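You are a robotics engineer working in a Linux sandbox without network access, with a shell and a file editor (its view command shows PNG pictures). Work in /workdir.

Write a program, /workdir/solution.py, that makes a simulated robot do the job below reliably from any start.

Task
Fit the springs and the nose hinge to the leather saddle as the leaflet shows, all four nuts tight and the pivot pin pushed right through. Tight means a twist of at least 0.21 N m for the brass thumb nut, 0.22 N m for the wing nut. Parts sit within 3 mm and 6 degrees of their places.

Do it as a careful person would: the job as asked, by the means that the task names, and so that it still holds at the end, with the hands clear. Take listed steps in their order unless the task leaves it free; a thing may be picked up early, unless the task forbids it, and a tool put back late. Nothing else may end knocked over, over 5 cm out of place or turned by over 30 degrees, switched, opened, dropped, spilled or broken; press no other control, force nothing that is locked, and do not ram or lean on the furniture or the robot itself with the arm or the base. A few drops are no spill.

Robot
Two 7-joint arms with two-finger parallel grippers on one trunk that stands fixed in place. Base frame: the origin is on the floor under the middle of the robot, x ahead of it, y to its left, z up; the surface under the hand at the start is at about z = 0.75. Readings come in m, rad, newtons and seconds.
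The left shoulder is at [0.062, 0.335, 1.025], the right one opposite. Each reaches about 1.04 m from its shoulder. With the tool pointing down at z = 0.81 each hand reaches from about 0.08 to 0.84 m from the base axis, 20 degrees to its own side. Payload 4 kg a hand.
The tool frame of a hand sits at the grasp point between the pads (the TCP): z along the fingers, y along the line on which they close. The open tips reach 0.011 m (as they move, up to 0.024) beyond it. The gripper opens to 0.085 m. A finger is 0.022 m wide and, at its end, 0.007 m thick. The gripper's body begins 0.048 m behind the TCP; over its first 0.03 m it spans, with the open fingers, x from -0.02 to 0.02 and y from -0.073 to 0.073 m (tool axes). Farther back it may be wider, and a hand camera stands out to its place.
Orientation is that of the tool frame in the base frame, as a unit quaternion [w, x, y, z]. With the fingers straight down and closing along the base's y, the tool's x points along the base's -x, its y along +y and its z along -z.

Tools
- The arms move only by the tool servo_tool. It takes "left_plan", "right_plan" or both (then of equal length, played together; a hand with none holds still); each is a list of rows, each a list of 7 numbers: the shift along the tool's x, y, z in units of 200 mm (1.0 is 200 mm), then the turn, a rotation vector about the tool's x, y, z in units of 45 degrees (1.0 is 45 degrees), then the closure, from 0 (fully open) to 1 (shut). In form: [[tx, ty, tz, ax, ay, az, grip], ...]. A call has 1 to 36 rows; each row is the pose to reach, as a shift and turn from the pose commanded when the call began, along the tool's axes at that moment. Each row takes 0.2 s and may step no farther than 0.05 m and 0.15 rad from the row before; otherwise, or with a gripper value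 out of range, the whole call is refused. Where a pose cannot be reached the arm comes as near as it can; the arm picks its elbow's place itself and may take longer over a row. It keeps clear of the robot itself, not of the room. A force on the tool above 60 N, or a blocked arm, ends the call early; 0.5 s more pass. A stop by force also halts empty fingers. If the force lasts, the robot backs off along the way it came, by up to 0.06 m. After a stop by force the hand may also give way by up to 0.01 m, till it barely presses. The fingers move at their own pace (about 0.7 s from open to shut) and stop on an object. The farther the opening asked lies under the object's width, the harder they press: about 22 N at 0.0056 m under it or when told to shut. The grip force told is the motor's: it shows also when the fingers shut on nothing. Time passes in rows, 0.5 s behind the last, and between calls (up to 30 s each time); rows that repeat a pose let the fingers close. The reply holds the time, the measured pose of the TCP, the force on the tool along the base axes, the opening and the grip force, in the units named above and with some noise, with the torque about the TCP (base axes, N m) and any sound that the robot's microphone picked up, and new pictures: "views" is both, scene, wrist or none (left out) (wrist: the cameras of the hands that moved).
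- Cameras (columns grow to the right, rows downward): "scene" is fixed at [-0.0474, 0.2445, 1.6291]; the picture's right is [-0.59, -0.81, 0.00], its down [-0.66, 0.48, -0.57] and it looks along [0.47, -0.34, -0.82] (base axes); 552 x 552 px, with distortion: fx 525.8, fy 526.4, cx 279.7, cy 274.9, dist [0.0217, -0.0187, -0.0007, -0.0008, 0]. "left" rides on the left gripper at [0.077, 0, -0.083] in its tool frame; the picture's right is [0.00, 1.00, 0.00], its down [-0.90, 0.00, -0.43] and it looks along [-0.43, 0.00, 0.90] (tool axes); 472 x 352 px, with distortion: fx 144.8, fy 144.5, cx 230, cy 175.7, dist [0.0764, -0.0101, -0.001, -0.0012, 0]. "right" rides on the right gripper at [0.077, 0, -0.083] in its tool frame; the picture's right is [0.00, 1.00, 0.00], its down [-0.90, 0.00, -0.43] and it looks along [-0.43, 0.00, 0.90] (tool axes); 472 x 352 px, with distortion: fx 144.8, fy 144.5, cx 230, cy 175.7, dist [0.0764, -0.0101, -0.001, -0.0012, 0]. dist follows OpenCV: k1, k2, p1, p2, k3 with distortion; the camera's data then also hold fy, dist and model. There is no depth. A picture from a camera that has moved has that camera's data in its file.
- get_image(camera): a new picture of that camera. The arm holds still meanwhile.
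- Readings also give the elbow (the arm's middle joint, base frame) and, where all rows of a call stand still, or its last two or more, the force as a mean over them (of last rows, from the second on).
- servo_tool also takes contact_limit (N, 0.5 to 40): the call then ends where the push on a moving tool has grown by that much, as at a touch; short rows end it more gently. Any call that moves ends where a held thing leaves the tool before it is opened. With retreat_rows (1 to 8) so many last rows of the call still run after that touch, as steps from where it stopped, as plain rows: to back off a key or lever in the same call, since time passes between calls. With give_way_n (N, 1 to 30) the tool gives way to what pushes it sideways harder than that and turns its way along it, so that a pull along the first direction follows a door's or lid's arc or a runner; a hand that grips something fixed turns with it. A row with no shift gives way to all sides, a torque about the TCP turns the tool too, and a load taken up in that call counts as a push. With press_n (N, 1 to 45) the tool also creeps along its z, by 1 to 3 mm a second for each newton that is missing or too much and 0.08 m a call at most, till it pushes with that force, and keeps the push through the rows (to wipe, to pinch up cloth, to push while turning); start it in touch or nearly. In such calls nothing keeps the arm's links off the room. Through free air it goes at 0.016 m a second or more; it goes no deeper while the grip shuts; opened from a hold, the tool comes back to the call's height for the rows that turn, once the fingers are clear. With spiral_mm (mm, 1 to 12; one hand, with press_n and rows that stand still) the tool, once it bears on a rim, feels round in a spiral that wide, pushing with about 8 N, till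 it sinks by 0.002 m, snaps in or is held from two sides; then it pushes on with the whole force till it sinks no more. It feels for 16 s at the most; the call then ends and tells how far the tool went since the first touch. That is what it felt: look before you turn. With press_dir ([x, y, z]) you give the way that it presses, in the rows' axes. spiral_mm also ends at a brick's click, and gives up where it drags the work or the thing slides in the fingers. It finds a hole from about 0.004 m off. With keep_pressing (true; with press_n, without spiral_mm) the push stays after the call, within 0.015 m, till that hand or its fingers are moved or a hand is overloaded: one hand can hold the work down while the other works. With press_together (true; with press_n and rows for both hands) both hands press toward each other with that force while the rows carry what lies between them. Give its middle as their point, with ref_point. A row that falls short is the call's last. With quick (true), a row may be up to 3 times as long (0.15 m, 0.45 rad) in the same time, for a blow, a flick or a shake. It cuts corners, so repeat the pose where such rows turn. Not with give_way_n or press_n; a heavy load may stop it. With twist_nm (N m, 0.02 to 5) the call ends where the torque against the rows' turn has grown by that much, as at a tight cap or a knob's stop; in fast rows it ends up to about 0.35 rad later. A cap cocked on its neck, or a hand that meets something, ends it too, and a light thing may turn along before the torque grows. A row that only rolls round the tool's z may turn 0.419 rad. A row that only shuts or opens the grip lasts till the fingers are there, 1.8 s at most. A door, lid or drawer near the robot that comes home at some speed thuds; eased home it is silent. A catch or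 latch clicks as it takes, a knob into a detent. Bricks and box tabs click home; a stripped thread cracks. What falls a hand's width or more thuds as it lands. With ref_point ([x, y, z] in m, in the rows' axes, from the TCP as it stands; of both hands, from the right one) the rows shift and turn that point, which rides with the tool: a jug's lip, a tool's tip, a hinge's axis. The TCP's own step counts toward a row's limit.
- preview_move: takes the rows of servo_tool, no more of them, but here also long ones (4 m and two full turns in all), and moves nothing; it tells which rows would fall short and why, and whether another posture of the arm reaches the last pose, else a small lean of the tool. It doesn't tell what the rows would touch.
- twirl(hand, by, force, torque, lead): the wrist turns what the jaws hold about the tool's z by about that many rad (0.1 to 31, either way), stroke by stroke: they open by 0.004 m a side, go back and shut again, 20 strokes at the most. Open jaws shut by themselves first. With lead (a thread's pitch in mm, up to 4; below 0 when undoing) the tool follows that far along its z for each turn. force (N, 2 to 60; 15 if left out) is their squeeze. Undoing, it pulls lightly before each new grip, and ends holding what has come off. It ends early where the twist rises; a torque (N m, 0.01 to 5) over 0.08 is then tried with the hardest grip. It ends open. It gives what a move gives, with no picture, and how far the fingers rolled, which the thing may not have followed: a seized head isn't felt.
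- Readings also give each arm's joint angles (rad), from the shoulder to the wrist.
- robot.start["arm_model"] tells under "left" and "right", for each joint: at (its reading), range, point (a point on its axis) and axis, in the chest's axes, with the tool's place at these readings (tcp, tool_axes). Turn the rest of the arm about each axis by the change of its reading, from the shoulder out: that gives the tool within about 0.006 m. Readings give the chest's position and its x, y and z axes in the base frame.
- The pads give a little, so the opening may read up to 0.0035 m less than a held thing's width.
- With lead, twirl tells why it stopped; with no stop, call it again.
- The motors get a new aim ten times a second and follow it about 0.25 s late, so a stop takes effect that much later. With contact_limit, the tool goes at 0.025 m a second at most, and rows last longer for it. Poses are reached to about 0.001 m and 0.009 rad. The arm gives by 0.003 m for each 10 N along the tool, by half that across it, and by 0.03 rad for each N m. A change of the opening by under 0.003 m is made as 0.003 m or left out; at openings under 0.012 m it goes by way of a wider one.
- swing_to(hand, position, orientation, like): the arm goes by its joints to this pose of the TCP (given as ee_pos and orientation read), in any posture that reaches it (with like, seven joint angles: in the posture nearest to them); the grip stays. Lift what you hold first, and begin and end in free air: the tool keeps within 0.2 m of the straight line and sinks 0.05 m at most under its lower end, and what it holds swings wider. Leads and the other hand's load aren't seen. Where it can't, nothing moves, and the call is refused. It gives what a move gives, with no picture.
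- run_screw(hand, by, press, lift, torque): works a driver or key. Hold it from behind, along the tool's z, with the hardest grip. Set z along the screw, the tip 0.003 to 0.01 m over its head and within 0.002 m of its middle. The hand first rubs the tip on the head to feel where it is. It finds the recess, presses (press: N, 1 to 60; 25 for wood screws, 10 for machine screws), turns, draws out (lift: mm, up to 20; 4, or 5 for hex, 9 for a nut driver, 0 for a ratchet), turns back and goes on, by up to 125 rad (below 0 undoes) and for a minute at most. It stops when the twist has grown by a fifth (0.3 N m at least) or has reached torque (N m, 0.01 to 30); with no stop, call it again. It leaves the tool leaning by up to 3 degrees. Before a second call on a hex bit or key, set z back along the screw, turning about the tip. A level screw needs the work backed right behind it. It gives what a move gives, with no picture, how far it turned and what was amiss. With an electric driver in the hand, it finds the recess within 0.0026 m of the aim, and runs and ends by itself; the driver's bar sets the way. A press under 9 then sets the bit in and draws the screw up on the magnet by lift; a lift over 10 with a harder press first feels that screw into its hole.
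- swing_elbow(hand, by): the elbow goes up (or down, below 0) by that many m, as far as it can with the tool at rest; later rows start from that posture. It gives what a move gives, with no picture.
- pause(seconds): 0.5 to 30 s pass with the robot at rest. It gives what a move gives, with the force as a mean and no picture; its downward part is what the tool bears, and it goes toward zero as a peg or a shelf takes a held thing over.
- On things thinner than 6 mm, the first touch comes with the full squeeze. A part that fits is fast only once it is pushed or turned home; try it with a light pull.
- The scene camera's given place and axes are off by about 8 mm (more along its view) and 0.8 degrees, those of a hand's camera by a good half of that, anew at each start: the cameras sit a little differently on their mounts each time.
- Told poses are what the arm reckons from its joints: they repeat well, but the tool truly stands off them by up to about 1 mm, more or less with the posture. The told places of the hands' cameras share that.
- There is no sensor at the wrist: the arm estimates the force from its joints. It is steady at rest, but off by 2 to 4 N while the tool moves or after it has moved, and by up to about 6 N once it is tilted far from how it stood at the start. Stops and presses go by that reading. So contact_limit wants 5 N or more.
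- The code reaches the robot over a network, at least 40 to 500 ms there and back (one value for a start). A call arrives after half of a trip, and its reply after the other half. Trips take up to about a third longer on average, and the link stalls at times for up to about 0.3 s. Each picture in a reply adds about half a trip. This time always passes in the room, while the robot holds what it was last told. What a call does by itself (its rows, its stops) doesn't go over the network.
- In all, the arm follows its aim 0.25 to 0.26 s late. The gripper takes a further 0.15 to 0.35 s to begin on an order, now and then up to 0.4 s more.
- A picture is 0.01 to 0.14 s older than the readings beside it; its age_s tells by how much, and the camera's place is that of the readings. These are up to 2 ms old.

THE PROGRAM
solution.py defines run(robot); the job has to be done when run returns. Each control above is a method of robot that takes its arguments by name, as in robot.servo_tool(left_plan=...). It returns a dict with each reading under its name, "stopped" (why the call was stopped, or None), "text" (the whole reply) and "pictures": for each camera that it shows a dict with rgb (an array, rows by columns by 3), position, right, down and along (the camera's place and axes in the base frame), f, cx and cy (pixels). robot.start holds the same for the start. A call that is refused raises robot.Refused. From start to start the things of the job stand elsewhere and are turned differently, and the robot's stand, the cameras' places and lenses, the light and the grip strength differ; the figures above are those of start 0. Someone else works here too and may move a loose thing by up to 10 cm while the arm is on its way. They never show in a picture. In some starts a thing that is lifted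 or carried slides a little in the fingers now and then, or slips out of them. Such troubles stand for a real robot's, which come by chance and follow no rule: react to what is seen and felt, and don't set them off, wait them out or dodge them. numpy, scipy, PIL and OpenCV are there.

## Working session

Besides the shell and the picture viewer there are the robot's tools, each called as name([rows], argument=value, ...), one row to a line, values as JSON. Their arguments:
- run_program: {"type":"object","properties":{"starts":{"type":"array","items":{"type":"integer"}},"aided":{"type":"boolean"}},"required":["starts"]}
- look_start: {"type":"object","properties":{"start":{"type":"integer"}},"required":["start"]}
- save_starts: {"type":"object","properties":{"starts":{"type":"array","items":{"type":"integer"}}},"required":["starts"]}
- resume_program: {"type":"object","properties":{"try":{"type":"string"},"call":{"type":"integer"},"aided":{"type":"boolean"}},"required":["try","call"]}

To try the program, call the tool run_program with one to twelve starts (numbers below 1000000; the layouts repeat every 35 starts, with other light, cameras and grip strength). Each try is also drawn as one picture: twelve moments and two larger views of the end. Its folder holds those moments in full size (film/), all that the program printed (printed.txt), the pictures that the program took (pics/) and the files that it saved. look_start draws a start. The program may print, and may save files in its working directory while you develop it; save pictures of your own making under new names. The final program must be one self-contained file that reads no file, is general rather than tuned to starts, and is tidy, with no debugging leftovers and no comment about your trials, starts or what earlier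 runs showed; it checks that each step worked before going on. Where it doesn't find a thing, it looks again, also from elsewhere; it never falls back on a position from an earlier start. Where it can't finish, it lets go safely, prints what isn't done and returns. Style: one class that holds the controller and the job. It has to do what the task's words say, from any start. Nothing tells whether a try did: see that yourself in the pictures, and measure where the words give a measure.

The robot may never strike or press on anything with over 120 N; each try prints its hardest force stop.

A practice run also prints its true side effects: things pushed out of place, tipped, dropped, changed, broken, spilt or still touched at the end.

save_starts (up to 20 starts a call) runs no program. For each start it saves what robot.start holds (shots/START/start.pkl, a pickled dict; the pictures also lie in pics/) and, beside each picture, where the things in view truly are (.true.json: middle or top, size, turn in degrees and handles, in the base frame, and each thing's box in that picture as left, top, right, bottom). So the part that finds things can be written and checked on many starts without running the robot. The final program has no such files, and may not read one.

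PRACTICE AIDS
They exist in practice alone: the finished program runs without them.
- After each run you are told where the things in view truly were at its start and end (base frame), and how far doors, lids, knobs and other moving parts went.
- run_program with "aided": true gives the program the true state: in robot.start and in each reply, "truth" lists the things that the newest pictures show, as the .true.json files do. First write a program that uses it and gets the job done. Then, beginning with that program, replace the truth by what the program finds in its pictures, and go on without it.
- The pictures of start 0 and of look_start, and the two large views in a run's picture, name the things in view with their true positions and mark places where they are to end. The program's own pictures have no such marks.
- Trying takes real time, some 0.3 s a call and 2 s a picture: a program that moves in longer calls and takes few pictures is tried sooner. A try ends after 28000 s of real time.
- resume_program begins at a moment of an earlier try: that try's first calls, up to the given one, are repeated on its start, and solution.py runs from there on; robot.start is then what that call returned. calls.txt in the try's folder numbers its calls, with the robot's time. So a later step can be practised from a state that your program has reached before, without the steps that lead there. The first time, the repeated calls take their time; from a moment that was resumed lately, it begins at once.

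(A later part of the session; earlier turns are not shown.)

run_program(starts=[112,25,16,17,18,19,20,21,24,26,27,28], aided=true)

```text
start 112: the program ran to its end; ended at 3144 s after 1311 calls; force stops 0; side effects: none; picture: runs/046_start112/film.png
truly, at the start (base frame, m): coil spring middle [0.693, 0.142, 0.794], turned -88.0 degrees; spring cup middle [0.683, 0.407, 0.757], turned -22.0 degrees; thick leather washer middle [0.556, 0.203, 0.77], turned -88.0 degrees; coil spring middle [0.851, 0.169, 0.784], turned -160.0 degrees; spring cup middle [0.594, 0.424, 0.757], turned 67.0 degrees; thick leather washer middle [0.558, 0.138, 0.77], turned -88.0 degrees; spring cross bar middle [0.584, -0.536, 0.766], turned -1.0 degrees; thick leather washer middle [0.491, 0.201, 0.77], turned -88.0 degrees; hinge spacer middle [0.677, 0.24, 0.765], turned 2.0 degrees; thick leather washer middle [0.493, 0.136, 0.77], turned -88.0 degrees; hinge spacer middle [0.762, 0.202, 0.755], turned 94.0 degrees; nose hinge middle [0.62, -0.42, 0.782], turned -91.0 degrees; pivot block middle [0.533, -0.254, 0.777], turned 90.0 degrees; pivot pin middle [0.755, -0.367, 0.78], turned -91.0 degrees; brass thumb nut middle [0.689, 0.284, 0.767], turned -88.0 degrees; brass thumb nut middle [0.621, 0.282, 0.767], turned -88.0 degrees
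truly, at the end (base frame, m): coil spring middle [0.693, 0.142, 0.794], turned -88.0 degrees; spring cup middle [0.683, 0.407, 0.757], turned -22.0 degrees; thick leather washer middle [0.556, 0.203, 0.77], turned -88.0 degrees; coil spring middle [0.851, 0.169, 0.784], turned -160.0 degrees; spring cup middle [0.594, 0.424, 0.757], turned 67.0 degrees; thick leather washer middle [0.627, -0.069, 0.799], turned -73.0 degrees; spring cross bar middle [0.584, -0.536, 0.766], turned -1.0 degrees; thick leather washer middle [0.491, 0.201, 0.77], turned -88.0 degrees; hinge spacer middle [0.572, -0.07, 0.807], turned -43.0 degrees; thick leather washer middle [0.571, -0.07, 0.799], turned -81.0 degrees; hinge spacer middle [0.627, -0.07, 0.807], turned 100.0 degrees; nose hinge middle [0.573, -0.07, 0.827], turned -90.0 degrees; pivot block middle [0.518, -0.07, 0.844], turned 90.0 degrees; pivot pin middle [0.755, -0.367, 0.78], turned -91.0 degrees; brass thumb nut middle [0.689, 0.284, 0.767], turned -88.0 degrees; brass thumb nut middle [0.621, 0.282, 0.767], turned -88.0 degrees

start 25: the program ran to its end; ended at 2174 s after 1000 calls; force stops 0; side effects: none; picture: runs/046_start25/film.png
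truly, at the start (base frame, m): coil spring middle [0.809, 0.149, 0.784], turned 62.0 degrees; spring cup middle [0.7, 0.102, 0.759], turned -8.0 degrees; thick leather washer middle [0.59, 0.22, 0.77], turned -90.0 degrees; coil spring middle [0.86, 0.212, 0.784], turned 174.0 degrees; spring cup middle [0.728, 0.401, 0.757], turned 134.0 degrees; thick leather washer middle [0.59, 0.155, 0.77], turned -90.0 degrees; spring cross bar middle [0.598, -0.495, 0.772], turned 149.0 degrees; thick leather washer middle [0.525, 0.22, 0.77], turned -90.0 degrees; hinge spacer middle [0.534, 0.332, 0.765], turned 59.0 degrees; thick leather washer middle [0.525, 0.155, 0.77], turned -90.0 degrees; hinge spacer middle [0.442, 0.26, 0.755], turned 45.0 degrees; nose hinge middle [0.599, -0.36, 0.782], turned -86.0 degrees; pivot block middle [0.824, -0.116, 0.777], turned 130.0 degrees; pivot pin middle [0.729, -0.296, 0.78], turned -86.0 degrees; brass thumb nut middle [0.725, 0.297, 0.767], turned -90.0 degrees; brass thumb nut middle [0.657, 0.297, 0.767], turned -90.0 degrees
truly, at the end (base frame, m): coil spring middle [0.705, -0.146, 0.833], turned 18.0 degrees; spring cup middle [0.705, -0.145, 0.868], turned 29.0 degrees; coil spring middle [0.705, 0.004, 0.833], turned 171.0 degrees; spring cup middle [0.705, 0.004, 0.868], turned 51.0 degrees; thick leather washer middle [0.627, -0.071, 0.799], turned -158.0 degrees; spring cross bar middle [0.705, -0.071, 0.897], turned -90.0 degrees; thick leather washer middle [0.57, -0.07, 0.799], turned 6.0 degrees; nose hinge middle [0.572, -0.07, 0.827], turned -91.0 degrees; pivot block middle [0.516, -0.068, 0.844], turned 89.0 degrees; pivot pin middle [0.516, -0.074, 0.828], turned -91.0 degrees; brass thumb nut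 middle [0.705, -0.145, 0.894], turned -99.0 degrees; brass thumb nut middle [0.705, 0.005, 0.894], turned 11.0 degrees; wing nut middle [0.627, -0.07, 0.828], turned 121.0 degrees; wing nut middle [0.571, -0.07, 0.828], turned -173.0 degrees

start 16: the program ran to its end; ended at 1970 s after 973 calls; force stops 0; side effects: none; picture: runs/046_start16/film.png
truly, at the start (base frame, m): coil spring middle [0.575, 0.105, 0.794], turned -90.0 degrees; spring cup middle [0.673, -0.005, 0.757], turned 116.0 degrees; thick leather washer middle [0.44, 0.17, 0.77], turned -90.0 degrees; coil spring middle [0.724, 0.149, 0.784], turned -24.0 degrees; spring cup middle [0.673, 0.223, 0.757], turned 149.0 degrees; thick leather washer middle [0.44, 0.105, 0.77], turned -90.0 degrees; spring cross bar middle [0.516, -0.507, 0.784], turned -12.0 degrees; thick leather washer middle [0.375, 0.17, 0.77], turned -90.0 degrees; hinge spacer middle [0.305, 0.202, 0.755], turned 65.0 degrees; thick leather washer middle [0.375, 0.105, 0.77], turned -90.0 degrees; hinge spacer middle [0.351, 0.259, 0.765], turned 171.0 degrees; nose hinge middle [0.486, -0.434, 0.782], turned -102.0 degrees; pivot block middle [0.415, -0.327, 0.787], turned -122.0 degrees; pivot pin middle [0.629, -0.41, 0.78], turned -102.0 degrees; brass thumb nut middle [0.575, 0.247, 0.767], turned -90.0 degrees; brass thumb nut middle [0.507, 0.247, 0.767], turned -90.0 degrees
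truly, at the end (base frame, m): coil spring middle [0.553, -0.194, 0.833], turned -49.0 degrees; spring cup middle [0.553, -0.194, 0.868], turned 116.0 degrees; coil spring middle [0.555, -0.044, 0.833], turned -22.0 degrees; spring cup middle [0.555, -0.044, 0.868], turned 149.0 degrees; thick leather washer middle [0.477, -0.119, 0.799], turned -98.0 degrees; spring cross bar middle [0.555, -0.119, 0.897], turned -91.0 degrees; thick leather washer middle [0.556, -0.045, 0.878], turned -93.0 degrees; hinge spacer middle [0.476, -0.119, 0.807], turned 50.0 degrees; thick leather washer middle [0.421, -0.117, 0.799], turned -103.0 degrees; hinge spacer middle [0.421, -0.118, 0.807], turned 125.0 degrees; nose hinge middle [0.422, -0.118, 0.827], turned -91.0 degrees; pivot block middle [0.366, -0.116, 0.844], turned -90.0 degrees; pivot pin middle [0.366, -0.122, 0.828], turned -91.0 degrees; brass thumb nut middle [0.553, -0.195, 0.894], turned -148.0 degrees; brass thumb nut middle [0.556, -0.045, 0.894], turned -152.0 degrees; wing nut middle [0.477, -0.119, 0.828], turned 2.0 degrees

start 17: the program ran to its end; ended at 1956 s after 895 calls; force stops 0; side effects: none; picture: runs/046_start17/film.png
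truly, at the start (base frame, m): coil spring middle [0.772, 0.176, 0.784], turned -174.0 degrees; spring cup middle [0.62, 0.285, 0.767], turned 9.0 degrees; thick leather washer middle [0.54, 0.32, 0.77], turned -90.0 degrees; coil spring middle [0.746, 0.303, 0.784], turned 46.0 degrees; spring cup middle [0.854, 0.433, 0.757], turned -29.0 degrees; thick leather washer middle [0.54, 0.255, 0.77], turned -90.0 degrees; spring cross bar middle [0.729, -0.37, 0.779], turned -7.0 degrees; thick leather washer middle [0.475, 0.32, 0.77], turned -90.0 degrees; hinge spacer middle [0.64, 0.192, 0.755], turned -13.0 degrees; thick leather washer middle [0.475, 0.255, 0.77], turned -90.0 degrees; hinge spacer middle [0.406, 0.307, 0.755], turned -168.0 degrees; nose hinge middle [0.584, -0.286, 0.782], turned -96.0 degrees; pivot block middle [0.622, -0.133, 0.777], turned -84.0 degrees; pivot pin middle [0.724, -0.247, 0.78], turned -96.0 degrees; brass thumb nut middle [0.675, 0.397, 0.767], turned -90.0 degrees; brass thumb nut middle [0.607, 0.397, 0.767], turned -90.0 degrees
truly, at the end (base frame, m): coil spring middle [0.655, -0.045, 0.833], turned -176.0 degrees; spring cup middle [0.654, -0.045, 0.868], turned 15.0 degrees; coil spring middle [0.658, 0.105, 0.833], turned 46.0 degrees; spring cup middle [0.657, 0.105, 0.868], turned -22.0 degrees; thick leather washer middle [0.577, 0.031, 0.799], turned -91.0 degrees; spring cross bar middle [0.656, 0.031, 0.897], turned -90.0 degrees; thick leather washer middle [0.521, 0.032, 0.799], turned -71.0 degrees; nose hinge middle [0.523, 0.031, 0.827], turned -91.0 degrees; pivot block middle [0.467, 0.033, 0.844], turned -91.0 degrees; pivot pin middle [0.467, 0.027, 0.828], turned -91.0 degrees; brass thumb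 nut middle [0.655, -0.045, 0.894], turned -118.0 degrees; brass thumb nut middle [0.657, 0.105, 0.894], turned -96.0 degrees; wing nut middle [0.578, 0.031, 0.828], turned 141.0 degrees; wing nut middle [0.522, 0.032, 0.828], turned -179.0 degrees; peg board middle [0.575, 0.325, 0.76], turned -90.0 degrees

start 18: the program ran to its end; ended at 2543 s after 1231 calls; force stops 0; side effects: none; picture: runs/046_start18/film.png
truly, at the start (base frame, m): coil spring middle [0.646, 0.027, 0.794], turned -44.0 degrees; spring cup middle [0.468, 0.204, 0.767], turned 35.0 degrees; thick leather washer middle [0.49, 0.12, 0.77], turned -90.0 degrees; coil spring middle [0.745, 0.171, 0.784], turned -9.0 degrees; spring cup middle [0.687, 0.269, 0.757], turned -138.0 degrees; thick leather washer middle [0.49, 0.055, 0.77], turned -90.0 degrees; spring cross bar middle [0.707, -0.424, 0.766], turned -100.0 degrees; thick leather washer middle [0.425, 0.12, 0.77], turned -90.0 degrees; hinge spacer middle [0.47, -0.007, 0.755], turned 166.0 degrees; thick leather washer middle [0.425, 0.055, 0.77], turned -90.0 degrees; hinge spacer middle [0.688, 0.095, 0.755], turned 113.0 degrees; nose hinge middle [0.47, -0.513, 0.782], turned -85.0 degrees; pivot block middle [0.394, -0.344, 0.762], turned 169.0 degrees; pivot pin middle [0.599, -0.447, 0.78], turned -85.0 degrees; brass thumb nut middle [0.625, 0.197, 0.767], turned -90.0 degrees; brass thumb nut middle [0.557, 0.197, 0.767], turned -90.0 degrees
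truly, at the end (base frame, m): coil spring middle [0.646, 0.027, 0.794], turned -44.0 degrees; spring cup middle [0.468, 0.204, 0.767], turned 35.0 degrees; thick leather washer middle [0.49, 0.12, 0.77], turned -90.0 degrees; coil spring middle [0.745, 0.171, 0.784], turned -9.0 degrees; spring cup middle [0.687, 0.269, 0.757], turned -138.0 degrees; thick leather washer middle [0.527, -0.17, 0.799], turned -59.0 degrees; spring cross bar middle [0.707, -0.424, 0.766], turned -100.0 degrees; thick leather washer middle [0.425, 0.12, 0.77], turned -90.0 degrees; thick leather washer middle [0.471, -0.171, 0.799], turned -100.0 degrees; nose hinge middle [0.472, -0.171, 0.827], turned -91.0 degrees; pivot block middle [0.416, -0.17, 0.844], turned 89.0 degrees; pivot pin middle [0.598, -0.447, 0.78], turned -85.0 degrees; brass thumb nut middle [0.625, 0.197, 0.767], turned -90.0 degrees; brass thumb nut middle [0.557, 0.197, 0.767], turned -90.0 degrees; wing nut middle [0.527, -0.17, 0.828], turned -55.0 degrees; wing nut middle [0.471, -0.17, 0.828], turned -81.0 degrees

start 19: the program ran to its end; ended at 2494 s after 972 calls; force stops 0; side effects: none; picture: runs/046_start19/film.png
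truly, at the start (base frame, m): coil spring middle [0.743, 0.076, 0.784], turned 103.0 degrees; spring cup middle [0.374, 0.227, 0.757], turned 128.0 degrees; thick leather washer middle [0.54, 0.17, 0.77], turned -90.0 degrees; coil spring middle [0.786, 0.181, 0.784], turned -75.0 degrees; spring cup middle [0.677, 0.187, 0.767], turned -117.0 degrees; thick leather washer middle [0.54, 0.105, 0.77], turned -90.0 degrees; spring cross bar middle [0.68, -0.492, 0.784], turned -172.0 degrees; thick leather washer middle [0.475, 0.17, 0.77], turned -90.0 degrees; hinge spacer middle [0.711, 0.347, 0.755], turned -127.0 degrees; thick leather washer middle [0.475, 0.105, 0.77], turned -90.0 degrees; hinge spacer middle [0.436, 0.141, 0.765], turned 80.0 degrees; nose hinge middle [0.516, -0.441, 0.78], turned -173.0 degrees; pivot block middle [0.612, -0.588, 0.777], turned 66.0 degrees; pivot pin middle [0.693, -0.353, 0.78], turned -81.0 degrees; brass thumb nut middle [0.675, 0.247, 0.767], turned -90.0 degrees; brass thumb nut middle [0.566, 0.244, 0.767], turned 128.0 degrees
truly, at the end (base frame, m): coil spring middle [0.652, -0.195, 0.833], turned 68.0 degrees; spring cup middle [0.654, -0.045, 0.868], turned -140.0 degrees; coil spring middle [0.655, -0.045, 0.833], turned -80.0 degrees; spring cup middle [0.652, -0.195, 0.868], turned -98.0 degrees; thick leather washer middle [0.575, -0.119, 0.799], turned -20.0 degrees; spring cross bar middle [0.654, -0.121, 0.897], turned -90.0 degrees; thick leather washer middle [0.654, -0.045, 0.878], turned 65.0 degrees; hinge spacer middle [0.52, -0.12, 0.807], turned -173.0 degrees; thick leather washer middle [0.52, -0.12, 0.799], turned 31.0 degrees; hinge spacer middle [0.575, -0.12, 0.807], turned 69.0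 degrees; nose hinge middle [0.52, -0.12, 0.827], turned -90.0 degrees; pivot block middle [0.465, -0.121, 0.844], turned 89.0 degrees; pivot pin middle [0.465, -0.125, 0.828], turned -90.0 degrees; brass thumb nut middle [0.653, -0.195, 0.894], turned -91.0 degrees; brass thumb nut middle [0.654, -0.045, 0.894], turned -97.0 degrees; wing nut middle [0.575, -0.12, 0.828], turned 155.0 degrees

start 20: the program ran to its end; ended at 2102 s after 947 calls; force stops 0; side effects: none; picture: runs/046_start20/film.png
truly, at the start (base frame, m): coil spring middle [0.698, 0.088, 0.794], turned 54.0 degrees; spring cup middle [0.525, 0.32, 0.757], turned -7.0 degrees; thick leather washer middle [0.54, 0.17, 0.77], turned -90.0 degrees; coil spring middle [0.68, 0.194, 0.794], turned 53.0 degrees; spring cup middle [0.798, 0.022, 0.757], turned -101.0 degrees; thick leather washer middle [0.54, 0.105, 0.77], turned -90.0 degrees; spring cross bar middle [0.673, -0.551, 0.776], turned -148.0 degrees; thick leather washer middle [0.475, 0.17, 0.77], turned -90.0 degrees; hinge spacer middle [0.746, 0.159, 0.755], turned 1.0 degrees; thick leather washer middle [0.475, 0.105, 0.77], turned -90.0 degrees; hinge spacer middle [0.444, 0.041, 0.755], turned 138.0 degrees; nose hinge middle [0.509, -0.473, 0.782], turned -85.0 degrees; pivot block middle [0.544, -0.523, 0.787], turned 137.0 degrees; pivot pin middle [0.639, -0.408, 0.78], turned -85.0 degrees; brass thumb nut middle [0.675, 0.247, 0.767], turned -90.0 degrees; brass thumb nut middle [0.607, 0.247, 0.767], turned -90.0 degrees
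truly, at the end (base frame, m): coil spring middle [0.656, -0.194, 0.833], turned 60.0 degrees; spring cup middle [0.656, -0.045, 0.868], turned -1.0 degrees; coil spring middle [0.657, -0.045, 0.833], turned 132.0 degrees; spring cup middle [0.656, -0.194, 0.868], turned -119.0 degrees; thick leather washer middle [0.578, -0.12, 0.799], turned -96.0 degrees; spring cross bar middle [0.657, -0.12, 0.897], turned -90.0 degrees; thick leather washer middle [0.522, -0.12, 0.799], turned 172.0 degrees; nose hinge middle [0.523, -0.12, 0.827], turned -90.0 degrees; pivot block middle [0.468, -0.12, 0.844], turned 90.0 degrees; pivot pin middle [0.468, -0.125, 0.828], turned -91.0 degrees; brass thumb nut middle [0.656, -0.195, 0.894], turned 143.0 degrees; brass thumb nut middle [0.656, -0.045, 0.894], turned 14.0 degrees; wing nut middle [0.578, -0.12, 0.828], turned -57.0 degrees; wing nut middle [0.522, -0.12, 0.828], turned -164.0 degrees; rib board middle [0.543, -0.46, 0.765], turned -85.0 degrees

start 21: the program ran to its end; ended at 2430 s after 997 calls; force stops 0; side effects: none; picture: runs/046_start21/film.png
truly, at the start (base frame, m): coil spring middle [0.651, 0.183, 0.769], turned 90.0 degrees; spring cup middle [0.34, 0.429, 0.757], turned 148.0 degrees; thick leather washer middle [0.44, 0.27, 0.77], turned -90.0 degrees; coil spring middle [0.61, 0.282, 0.794], turned 169.0 degrees; spring cup middle [0.452, 0.446, 0.757], turned 173.0 degrees; thick leather washer middle [0.44, 0.205, 0.77], turned -90.0 degrees; spring cross bar middle [0.478, -0.444, 0.783], turned -155.0 degrees; thick leather washer middle [0.375, 0.27, 0.77], turned -90.0 degrees; hinge spacer middle [0.485, 0.287, 0.765], turned -117.0 degrees; thick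 leather washer middle [0.375, 0.205, 0.77], turned -90.0 degrees; hinge spacer middle [0.532, 0.264, 0.765], turned -14.0 degrees; nose hinge middle [0.49, -0.376, 0.782], turned -73.0 degrees; pivot block middle [0.692, -0.108, 0.777], turned -47.0 degrees; pivot pin middle [0.602, -0.284, 0.78], turned -73.0 degrees; brass thumb nut middle [0.575, 0.347, 0.767], turned -90.0 degrees; brass thumb nut middle [0.507, 0.347, 0.767], turned -90.0 degrees
truly, at the end (base frame, m): coil spring middle [0.553, -0.095, 0.833], turned -169.0 degrees; spring cup middle [0.556, 0.055, 0.868], turned 138.0 degrees; coil spring middle [0.556, 0.055, 0.833], turned 158.0 degrees; spring cup middle [0.553, -0.095, 0.868], turned 179.0 degrees; thick leather washer middle [0.476, -0.019, 0.799], turned -94.0 degrees; spring cross bar middle [0.554, -0.019, 0.897], turned -90.0 degrees; thick leather washer middle [0.42, -0.017, 0.799], turned -160.0 degrees; nose hinge middle [0.421, -0.018, 0.827], turned -92.0 degrees; pivot block middle [0.366, -0.015, 0.844], turned 88.0 degrees; pivot pin middle [0.366, -0.021, 0.828], turned -92.0 degrees; brass thumb nut middle [0.553, -0.095, 0.894], turned -40.0 degrees; brass thumb nut middle [0.555, 0.055, 0.894], turned -137.0 degrees; wing nut middle [0.476, -0.018, 0.828], turned -169.0 degrees; wing nut middle [0.42, -0.018, 0.828], turned 19.0 degrees; rib board middle [0.52, -0.356, 0.765], turned -73.0 degrees; peg board middle [0.475, 0.275, 0.76], turned -90.0 degrees

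start 24: the program ran to its end; ended at 2028 s after 964 calls; force stops 0; side effects: none; picture: runs/046_start24/film.png
truly, at the start (base frame, m): coil spring middle [0.54, 0.287, 0.794], turned -169.0 degrees; spring cup middle [0.641, 0.24, 0.757], turned 4.0 degrees; thick leather washer middle [0.428, 0.252, 0.77], turned -86.0 degrees; coil spring middle [0.665, 0.303, 0.784], turned -82.0 degrees; spring cup middle [0.669, -0.055, 0.757], turned -97.0 degrees; thick leather washer middle [0.433, 0.188, 0.77], turned -86.0 degrees; spring cross bar middle [0.635, -0.43, 0.777], turned 122.0 degrees; thick leather washer middle [0.363, 0.248, 0.77], turned -86.0 degrees; hinge spacer middle [0.707, 0.428, 0.755], turned 22.0 degrees; thick leather washer middle [0.368, 0.183, 0.77], turned -86.0 degrees; hinge spacer middle [0.422, 0.289, 0.765], turned 5.0 degrees; nose hinge middle [0.473, -0.359, 0.782], turned -68.0 degrees; pivot block middle [0.301, -0.12, 0.777], turned -176.0 degrees; pivot pin middle [0.577, -0.259, 0.78], turned -68.0 degrees; brass thumb nut middle [0.557, 0.339, 0.767], turned -86.0 degrees; brass thumb nut middle [0.49, 0.334, 0.767], turned -86.0 degrees
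truly, at the end (base frame, m): coil spring middle [0.551, -0.093, 0.833], turned -170.0 degrees; spring cup middle [0.555, 0.056, 0.868], turned 9.0 degrees; coil spring middle [0.555, 0.057, 0.833], turned -92.0 degrees; spring cup middle [0.551, -0.094, 0.868], turned -104.0 degrees; thick leather washer middle [0.475, -0.018, 0.799], turned -122.0 degrees; spring cross bar middle [0.553, -0.019, 0.897], turned 89.0 degrees; thick leather washer middle [0.554, 0.056, 0.878], turned -83.0 degrees; hinge spacer middle [0.42, -0.016, 0.807], turned 31.0 degrees; thick leather washer middle [0.419, -0.016, 0.799], turned -129.0 degrees; hinge spacer middle [0.475, -0.017, 0.807], turned 9.0 degrees; nose hinge middle [0.42, -0.017, 0.827], turned -92.0 degrees; pivot block middle [0.365, -0.014, 0.844], turned 88.0 degrees; pivot pin middle [0.365, -0.02, 0.828], turned -92.0 degrees; brass thumb nut middle [0.555, 0.056, 0.894], turned -105.0 degrees; brass thumb nut middle [0.551, -0.094, 0.894], turned 45.0 degrees; wing nut middle [0.475, -0.017, 0.828], turned -1.0 degrees

start 26: the program ran to its end; ended at 2210 s after 941 calls; force stops 0; side effects: none; picture: runs/046_start26/film.png
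truly, at the start (base frame, m): coil spring middle [0.831, 0.186, 0.784], turned -113.0 degrees; spring cup middle [0.836, 0.036, 0.757], turned 121.0 degrees; thick leather washer middle [0.59, 0.17, 0.77], turned -90.0 degrees; coil spring middle [0.725, 0.175, 0.794], turned -90.0 degrees; spring cup middle [0.578, 0.347, 0.757], turned 155.0 degrees; thick leather washer middle [0.59, 0.105, 0.77], turned -90.0 degrees; spring cross bar middle [0.687, -0.56, 0.766], turned 179.0 degrees; thick leather washer middle [0.525, 0.17, 0.77], turned -90.0 degrees; hinge spacer middle [0.621, 0.273, 0.765], turned -87.0 degrees; thick leather washer middle [0.525, 0.105, 0.77], turned -90.0 degrees; hinge spacer middle [0.535, 0.047, 0.755], turned 2.0 degrees; nose hinge middle [0.591, -0.435, 0.782], turned 108.0 degrees; pivot block middle [0.744, -0.45, 0.787], turned 165.0 degrees; pivot pin middle [0.74, -0.365, 0.78], turned -96.0 degrees; brass thumb nut middle [0.725, 0.247, 0.767], turned -90.0 degrees; brass thumb nut middle [0.657, 0.247, 0.767], turned -90.0 degrees
truly, at the end (base frame, m): coil spring middle [0.705, -0.046, 0.833], turned -112.0 degrees; spring cup middle [0.704, -0.196, 0.868], turned 119.0 degrees; coil spring middle [0.704, -0.196, 0.833], turned -14.0 degrees; spring cup middle [0.704, -0.046, 0.868], turned 84.0 degrees; thick leather washer middle [0.626, -0.121, 0.799], turned -99.0 degrees; spring cross bar middle [0.704, -0.12, 0.897], turned 90.0 degrees; nose hinge middle [0.571, -0.12, 0.827], turned -92.0 degrees; pivot block middle [0.515, -0.117, 0.844], turned 89.0 degrees; pivot pin middle [0.516, -0.123, 0.828], turned -91.0 degrees; brass thumb nut middle [0.704, -0.196, 0.894], turned -25.0 degrees; brass thumb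 nut middle [0.705, -0.046, 0.894], turned 29.0 degrees; wing nut middle [0.57, -0.12, 0.828], turned -145.0 degrees; wing nut middle [0.626, -0.12, 0.828], turned 175.0 degrees; rib board middle [0.635, -0.398, 0.765], turned -96.0 degrees

start 27: the program ran to its end; ended at 2152 s after 975 calls; force stops 0; side effects: none; picture: runs/046_start27/film.png
truly, at the start (base frame, m): coil spring middle [0.768, 0.06, 0.784], turned -49.0 degrees; spring cup middle [0.419, 0.344, 0.757], turned -148.0 degrees; thick leather washer middle [0.54, 0.17, 0.77], turned -90.0 degrees; coil spring middle [0.76, 0.164, 0.768], turned -85.0 degrees; spring cup middle [0.411, 0.071, 0.757], turned 144.0 degrees; thick leather washer middle [0.54, 0.105, 0.77], turned -90.0 degrees; spring cross bar middle [0.741, -0.55, 0.773], turned 73.0 degrees; thick leather washer middle [0.475, 0.17, 0.77], turned -90.0 degrees; hinge spacer middle [0.669, 0.089, 0.765], turned 74.0 degrees; thick leather washer middle [0.475, 0.105, 0.77], turned -90.0 degrees; hinge spacer middle [0.752, 0.288, 0.755], turned 172.0 degrees; nose hinge middle [0.594, -0.458, 0.782], turned -72.0 degrees; pivot block middle [0.494, -0.397, 0.787], turned 112.0 degrees; pivot pin middle [0.705, -0.365, 0.78], turned -72.0 degrees; brass thumb nut middle [0.805, 0.231, 0.757], turned 59.0 degrees; brass thumb nut middle [0.607, 0.247, 0.767], turned -90.0 degrees
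truly, at the end (base frame, m): coil spring middle [0.653, -0.195, 0.833], turned 3.0 degrees; spring cup middle [0.656, -0.044, 0.868], turned 150.0 degrees; coil spring middle [0.656, -0.044, 0.833], turned -31.0 degrees; spring cup middle [0.654, -0.195, 0.868], turned -124.0 degrees; thick leather washer middle [0.577, -0.119, 0.799], turned -82.0 degrees; spring cross bar middle [0.654, -0.12, 0.897], turned 90.0 degrees; thick leather washer middle [0.521, -0.118, 0.799], turned -100.0 degrees; nose hinge middle [0.522, -0.119, 0.827], turned -91.0 degrees; pivot block middle [0.467, -0.118, 0.844], turned -90.0 degrees; pivot pin middle [0.467, -0.123, 0.828], turned -90.0 degrees; brass thumb nut middle [0.656, -0.045, 0.894], turned 54.0 degrees; brass thumb nut middle [0.654, -0.195, 0.894], turned -17.0 degrees; wing nut middle [0.521, -0.118, 0.828], turned -68.0 degrees; wing nut middle [0.577, -0.119, 0.828], turned -53.0 degrees; rib board middle [0.624, -0.438, 0.765], turned -72.0 degrees

start 28: the program ran to its end; ended at 1742 s after 829 calls; force stops 0; side effects: none; picture: runs/046_start28/film.png
truly, at the start (base frame, m): coil spring middle [0.648, 0.12, 0.769], turned 11.0 degrees; spring cup middle [0.386, 0.332, 0.767], turned -31.0 degrees; thick leather washer middle [0.44, 0.27, 0.77], turned -90.0 degrees; coil spring middle [0.657, 0.213, 0.784], turned 90.0 degrees; spring cup middle [0.652, 0.461, 0.757], turned -78.0 degrees; thick leather washer middle [0.44, 0.205, 0.77], turned -90.0 degrees; spring cross bar middle [0.374, -0.42, 0.774], turned 101.0 degrees; thick leather washer middle [0.375, 0.27, 0.77], turned -90.0 degrees; hinge spacer middle [0.543, 0.174, 0.765], turned -118.0 degrees;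 thick leather washer middle [0.375, 0.205, 0.77], turned -90.0 degrees; hinge spacer middle [0.309, 0.188, 0.755], turned 124.0 degrees; nose hinge middle [0.454, -0.325, 0.782], turned -115.0 degrees; pivot block middle [0.56, -0.411, 0.787], turned -26.0 degrees; pivot pin middle [0.599, -0.332, 0.78], turned -115.0 degrees; brass thumb nut middle [0.575, 0.347, 0.767], turned -90.0 degrees; brass thumb nut middle [0.507, 0.347, 0.767], turned -90.0 degrees
truly, at the end (base frame, m): coil spring middle [0.648, 0.12, 0.769], turned 11.0 degrees; spring cup middle [0.386, 0.332, 0.767], turned -31.0 degrees; thick leather washer middle [0.44, 0.27, 0.77], turned -90.0 degrees; coil spring middle [0.657, 0.213, 0.784], turned 90.0 degrees; spring cup middle [0.652, 0.461, 0.757], turned -78.0 degrees; thick leather washer middle [0.476, -0.02, 0.799], turned -111.0 degrees; spring cross bar middle [0.375, -0.422, 0.774], turned 99.0 degrees; thick leather washer middle [0.375, 0.27, 0.77], turned -90.0 degrees; thick leather washer middle [0.42, -0.019, 0.799], turned -21.0 degrees; nose hinge middle [0.421, -0.02, 0.827], turned -91.0 degrees; pivot block middle [0.563, -0.423, 0.787], turned -28.0 degrees; pivot pin middle [0.606, -0.346, 0.78], turned -115.0 degrees; brass thumb nut middle [0.575, 0.347, 0.767], turned -90.0 degrees; brass thumb nut middle [0.507, 0.347, 0.767], turned -90.0 degrees; wing nut middle [0.43, -0.099, 0.758], turned 27.0 degrees; wing nut middle [0.42, -0.02, 0.828], turned 24.0 degrees
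```

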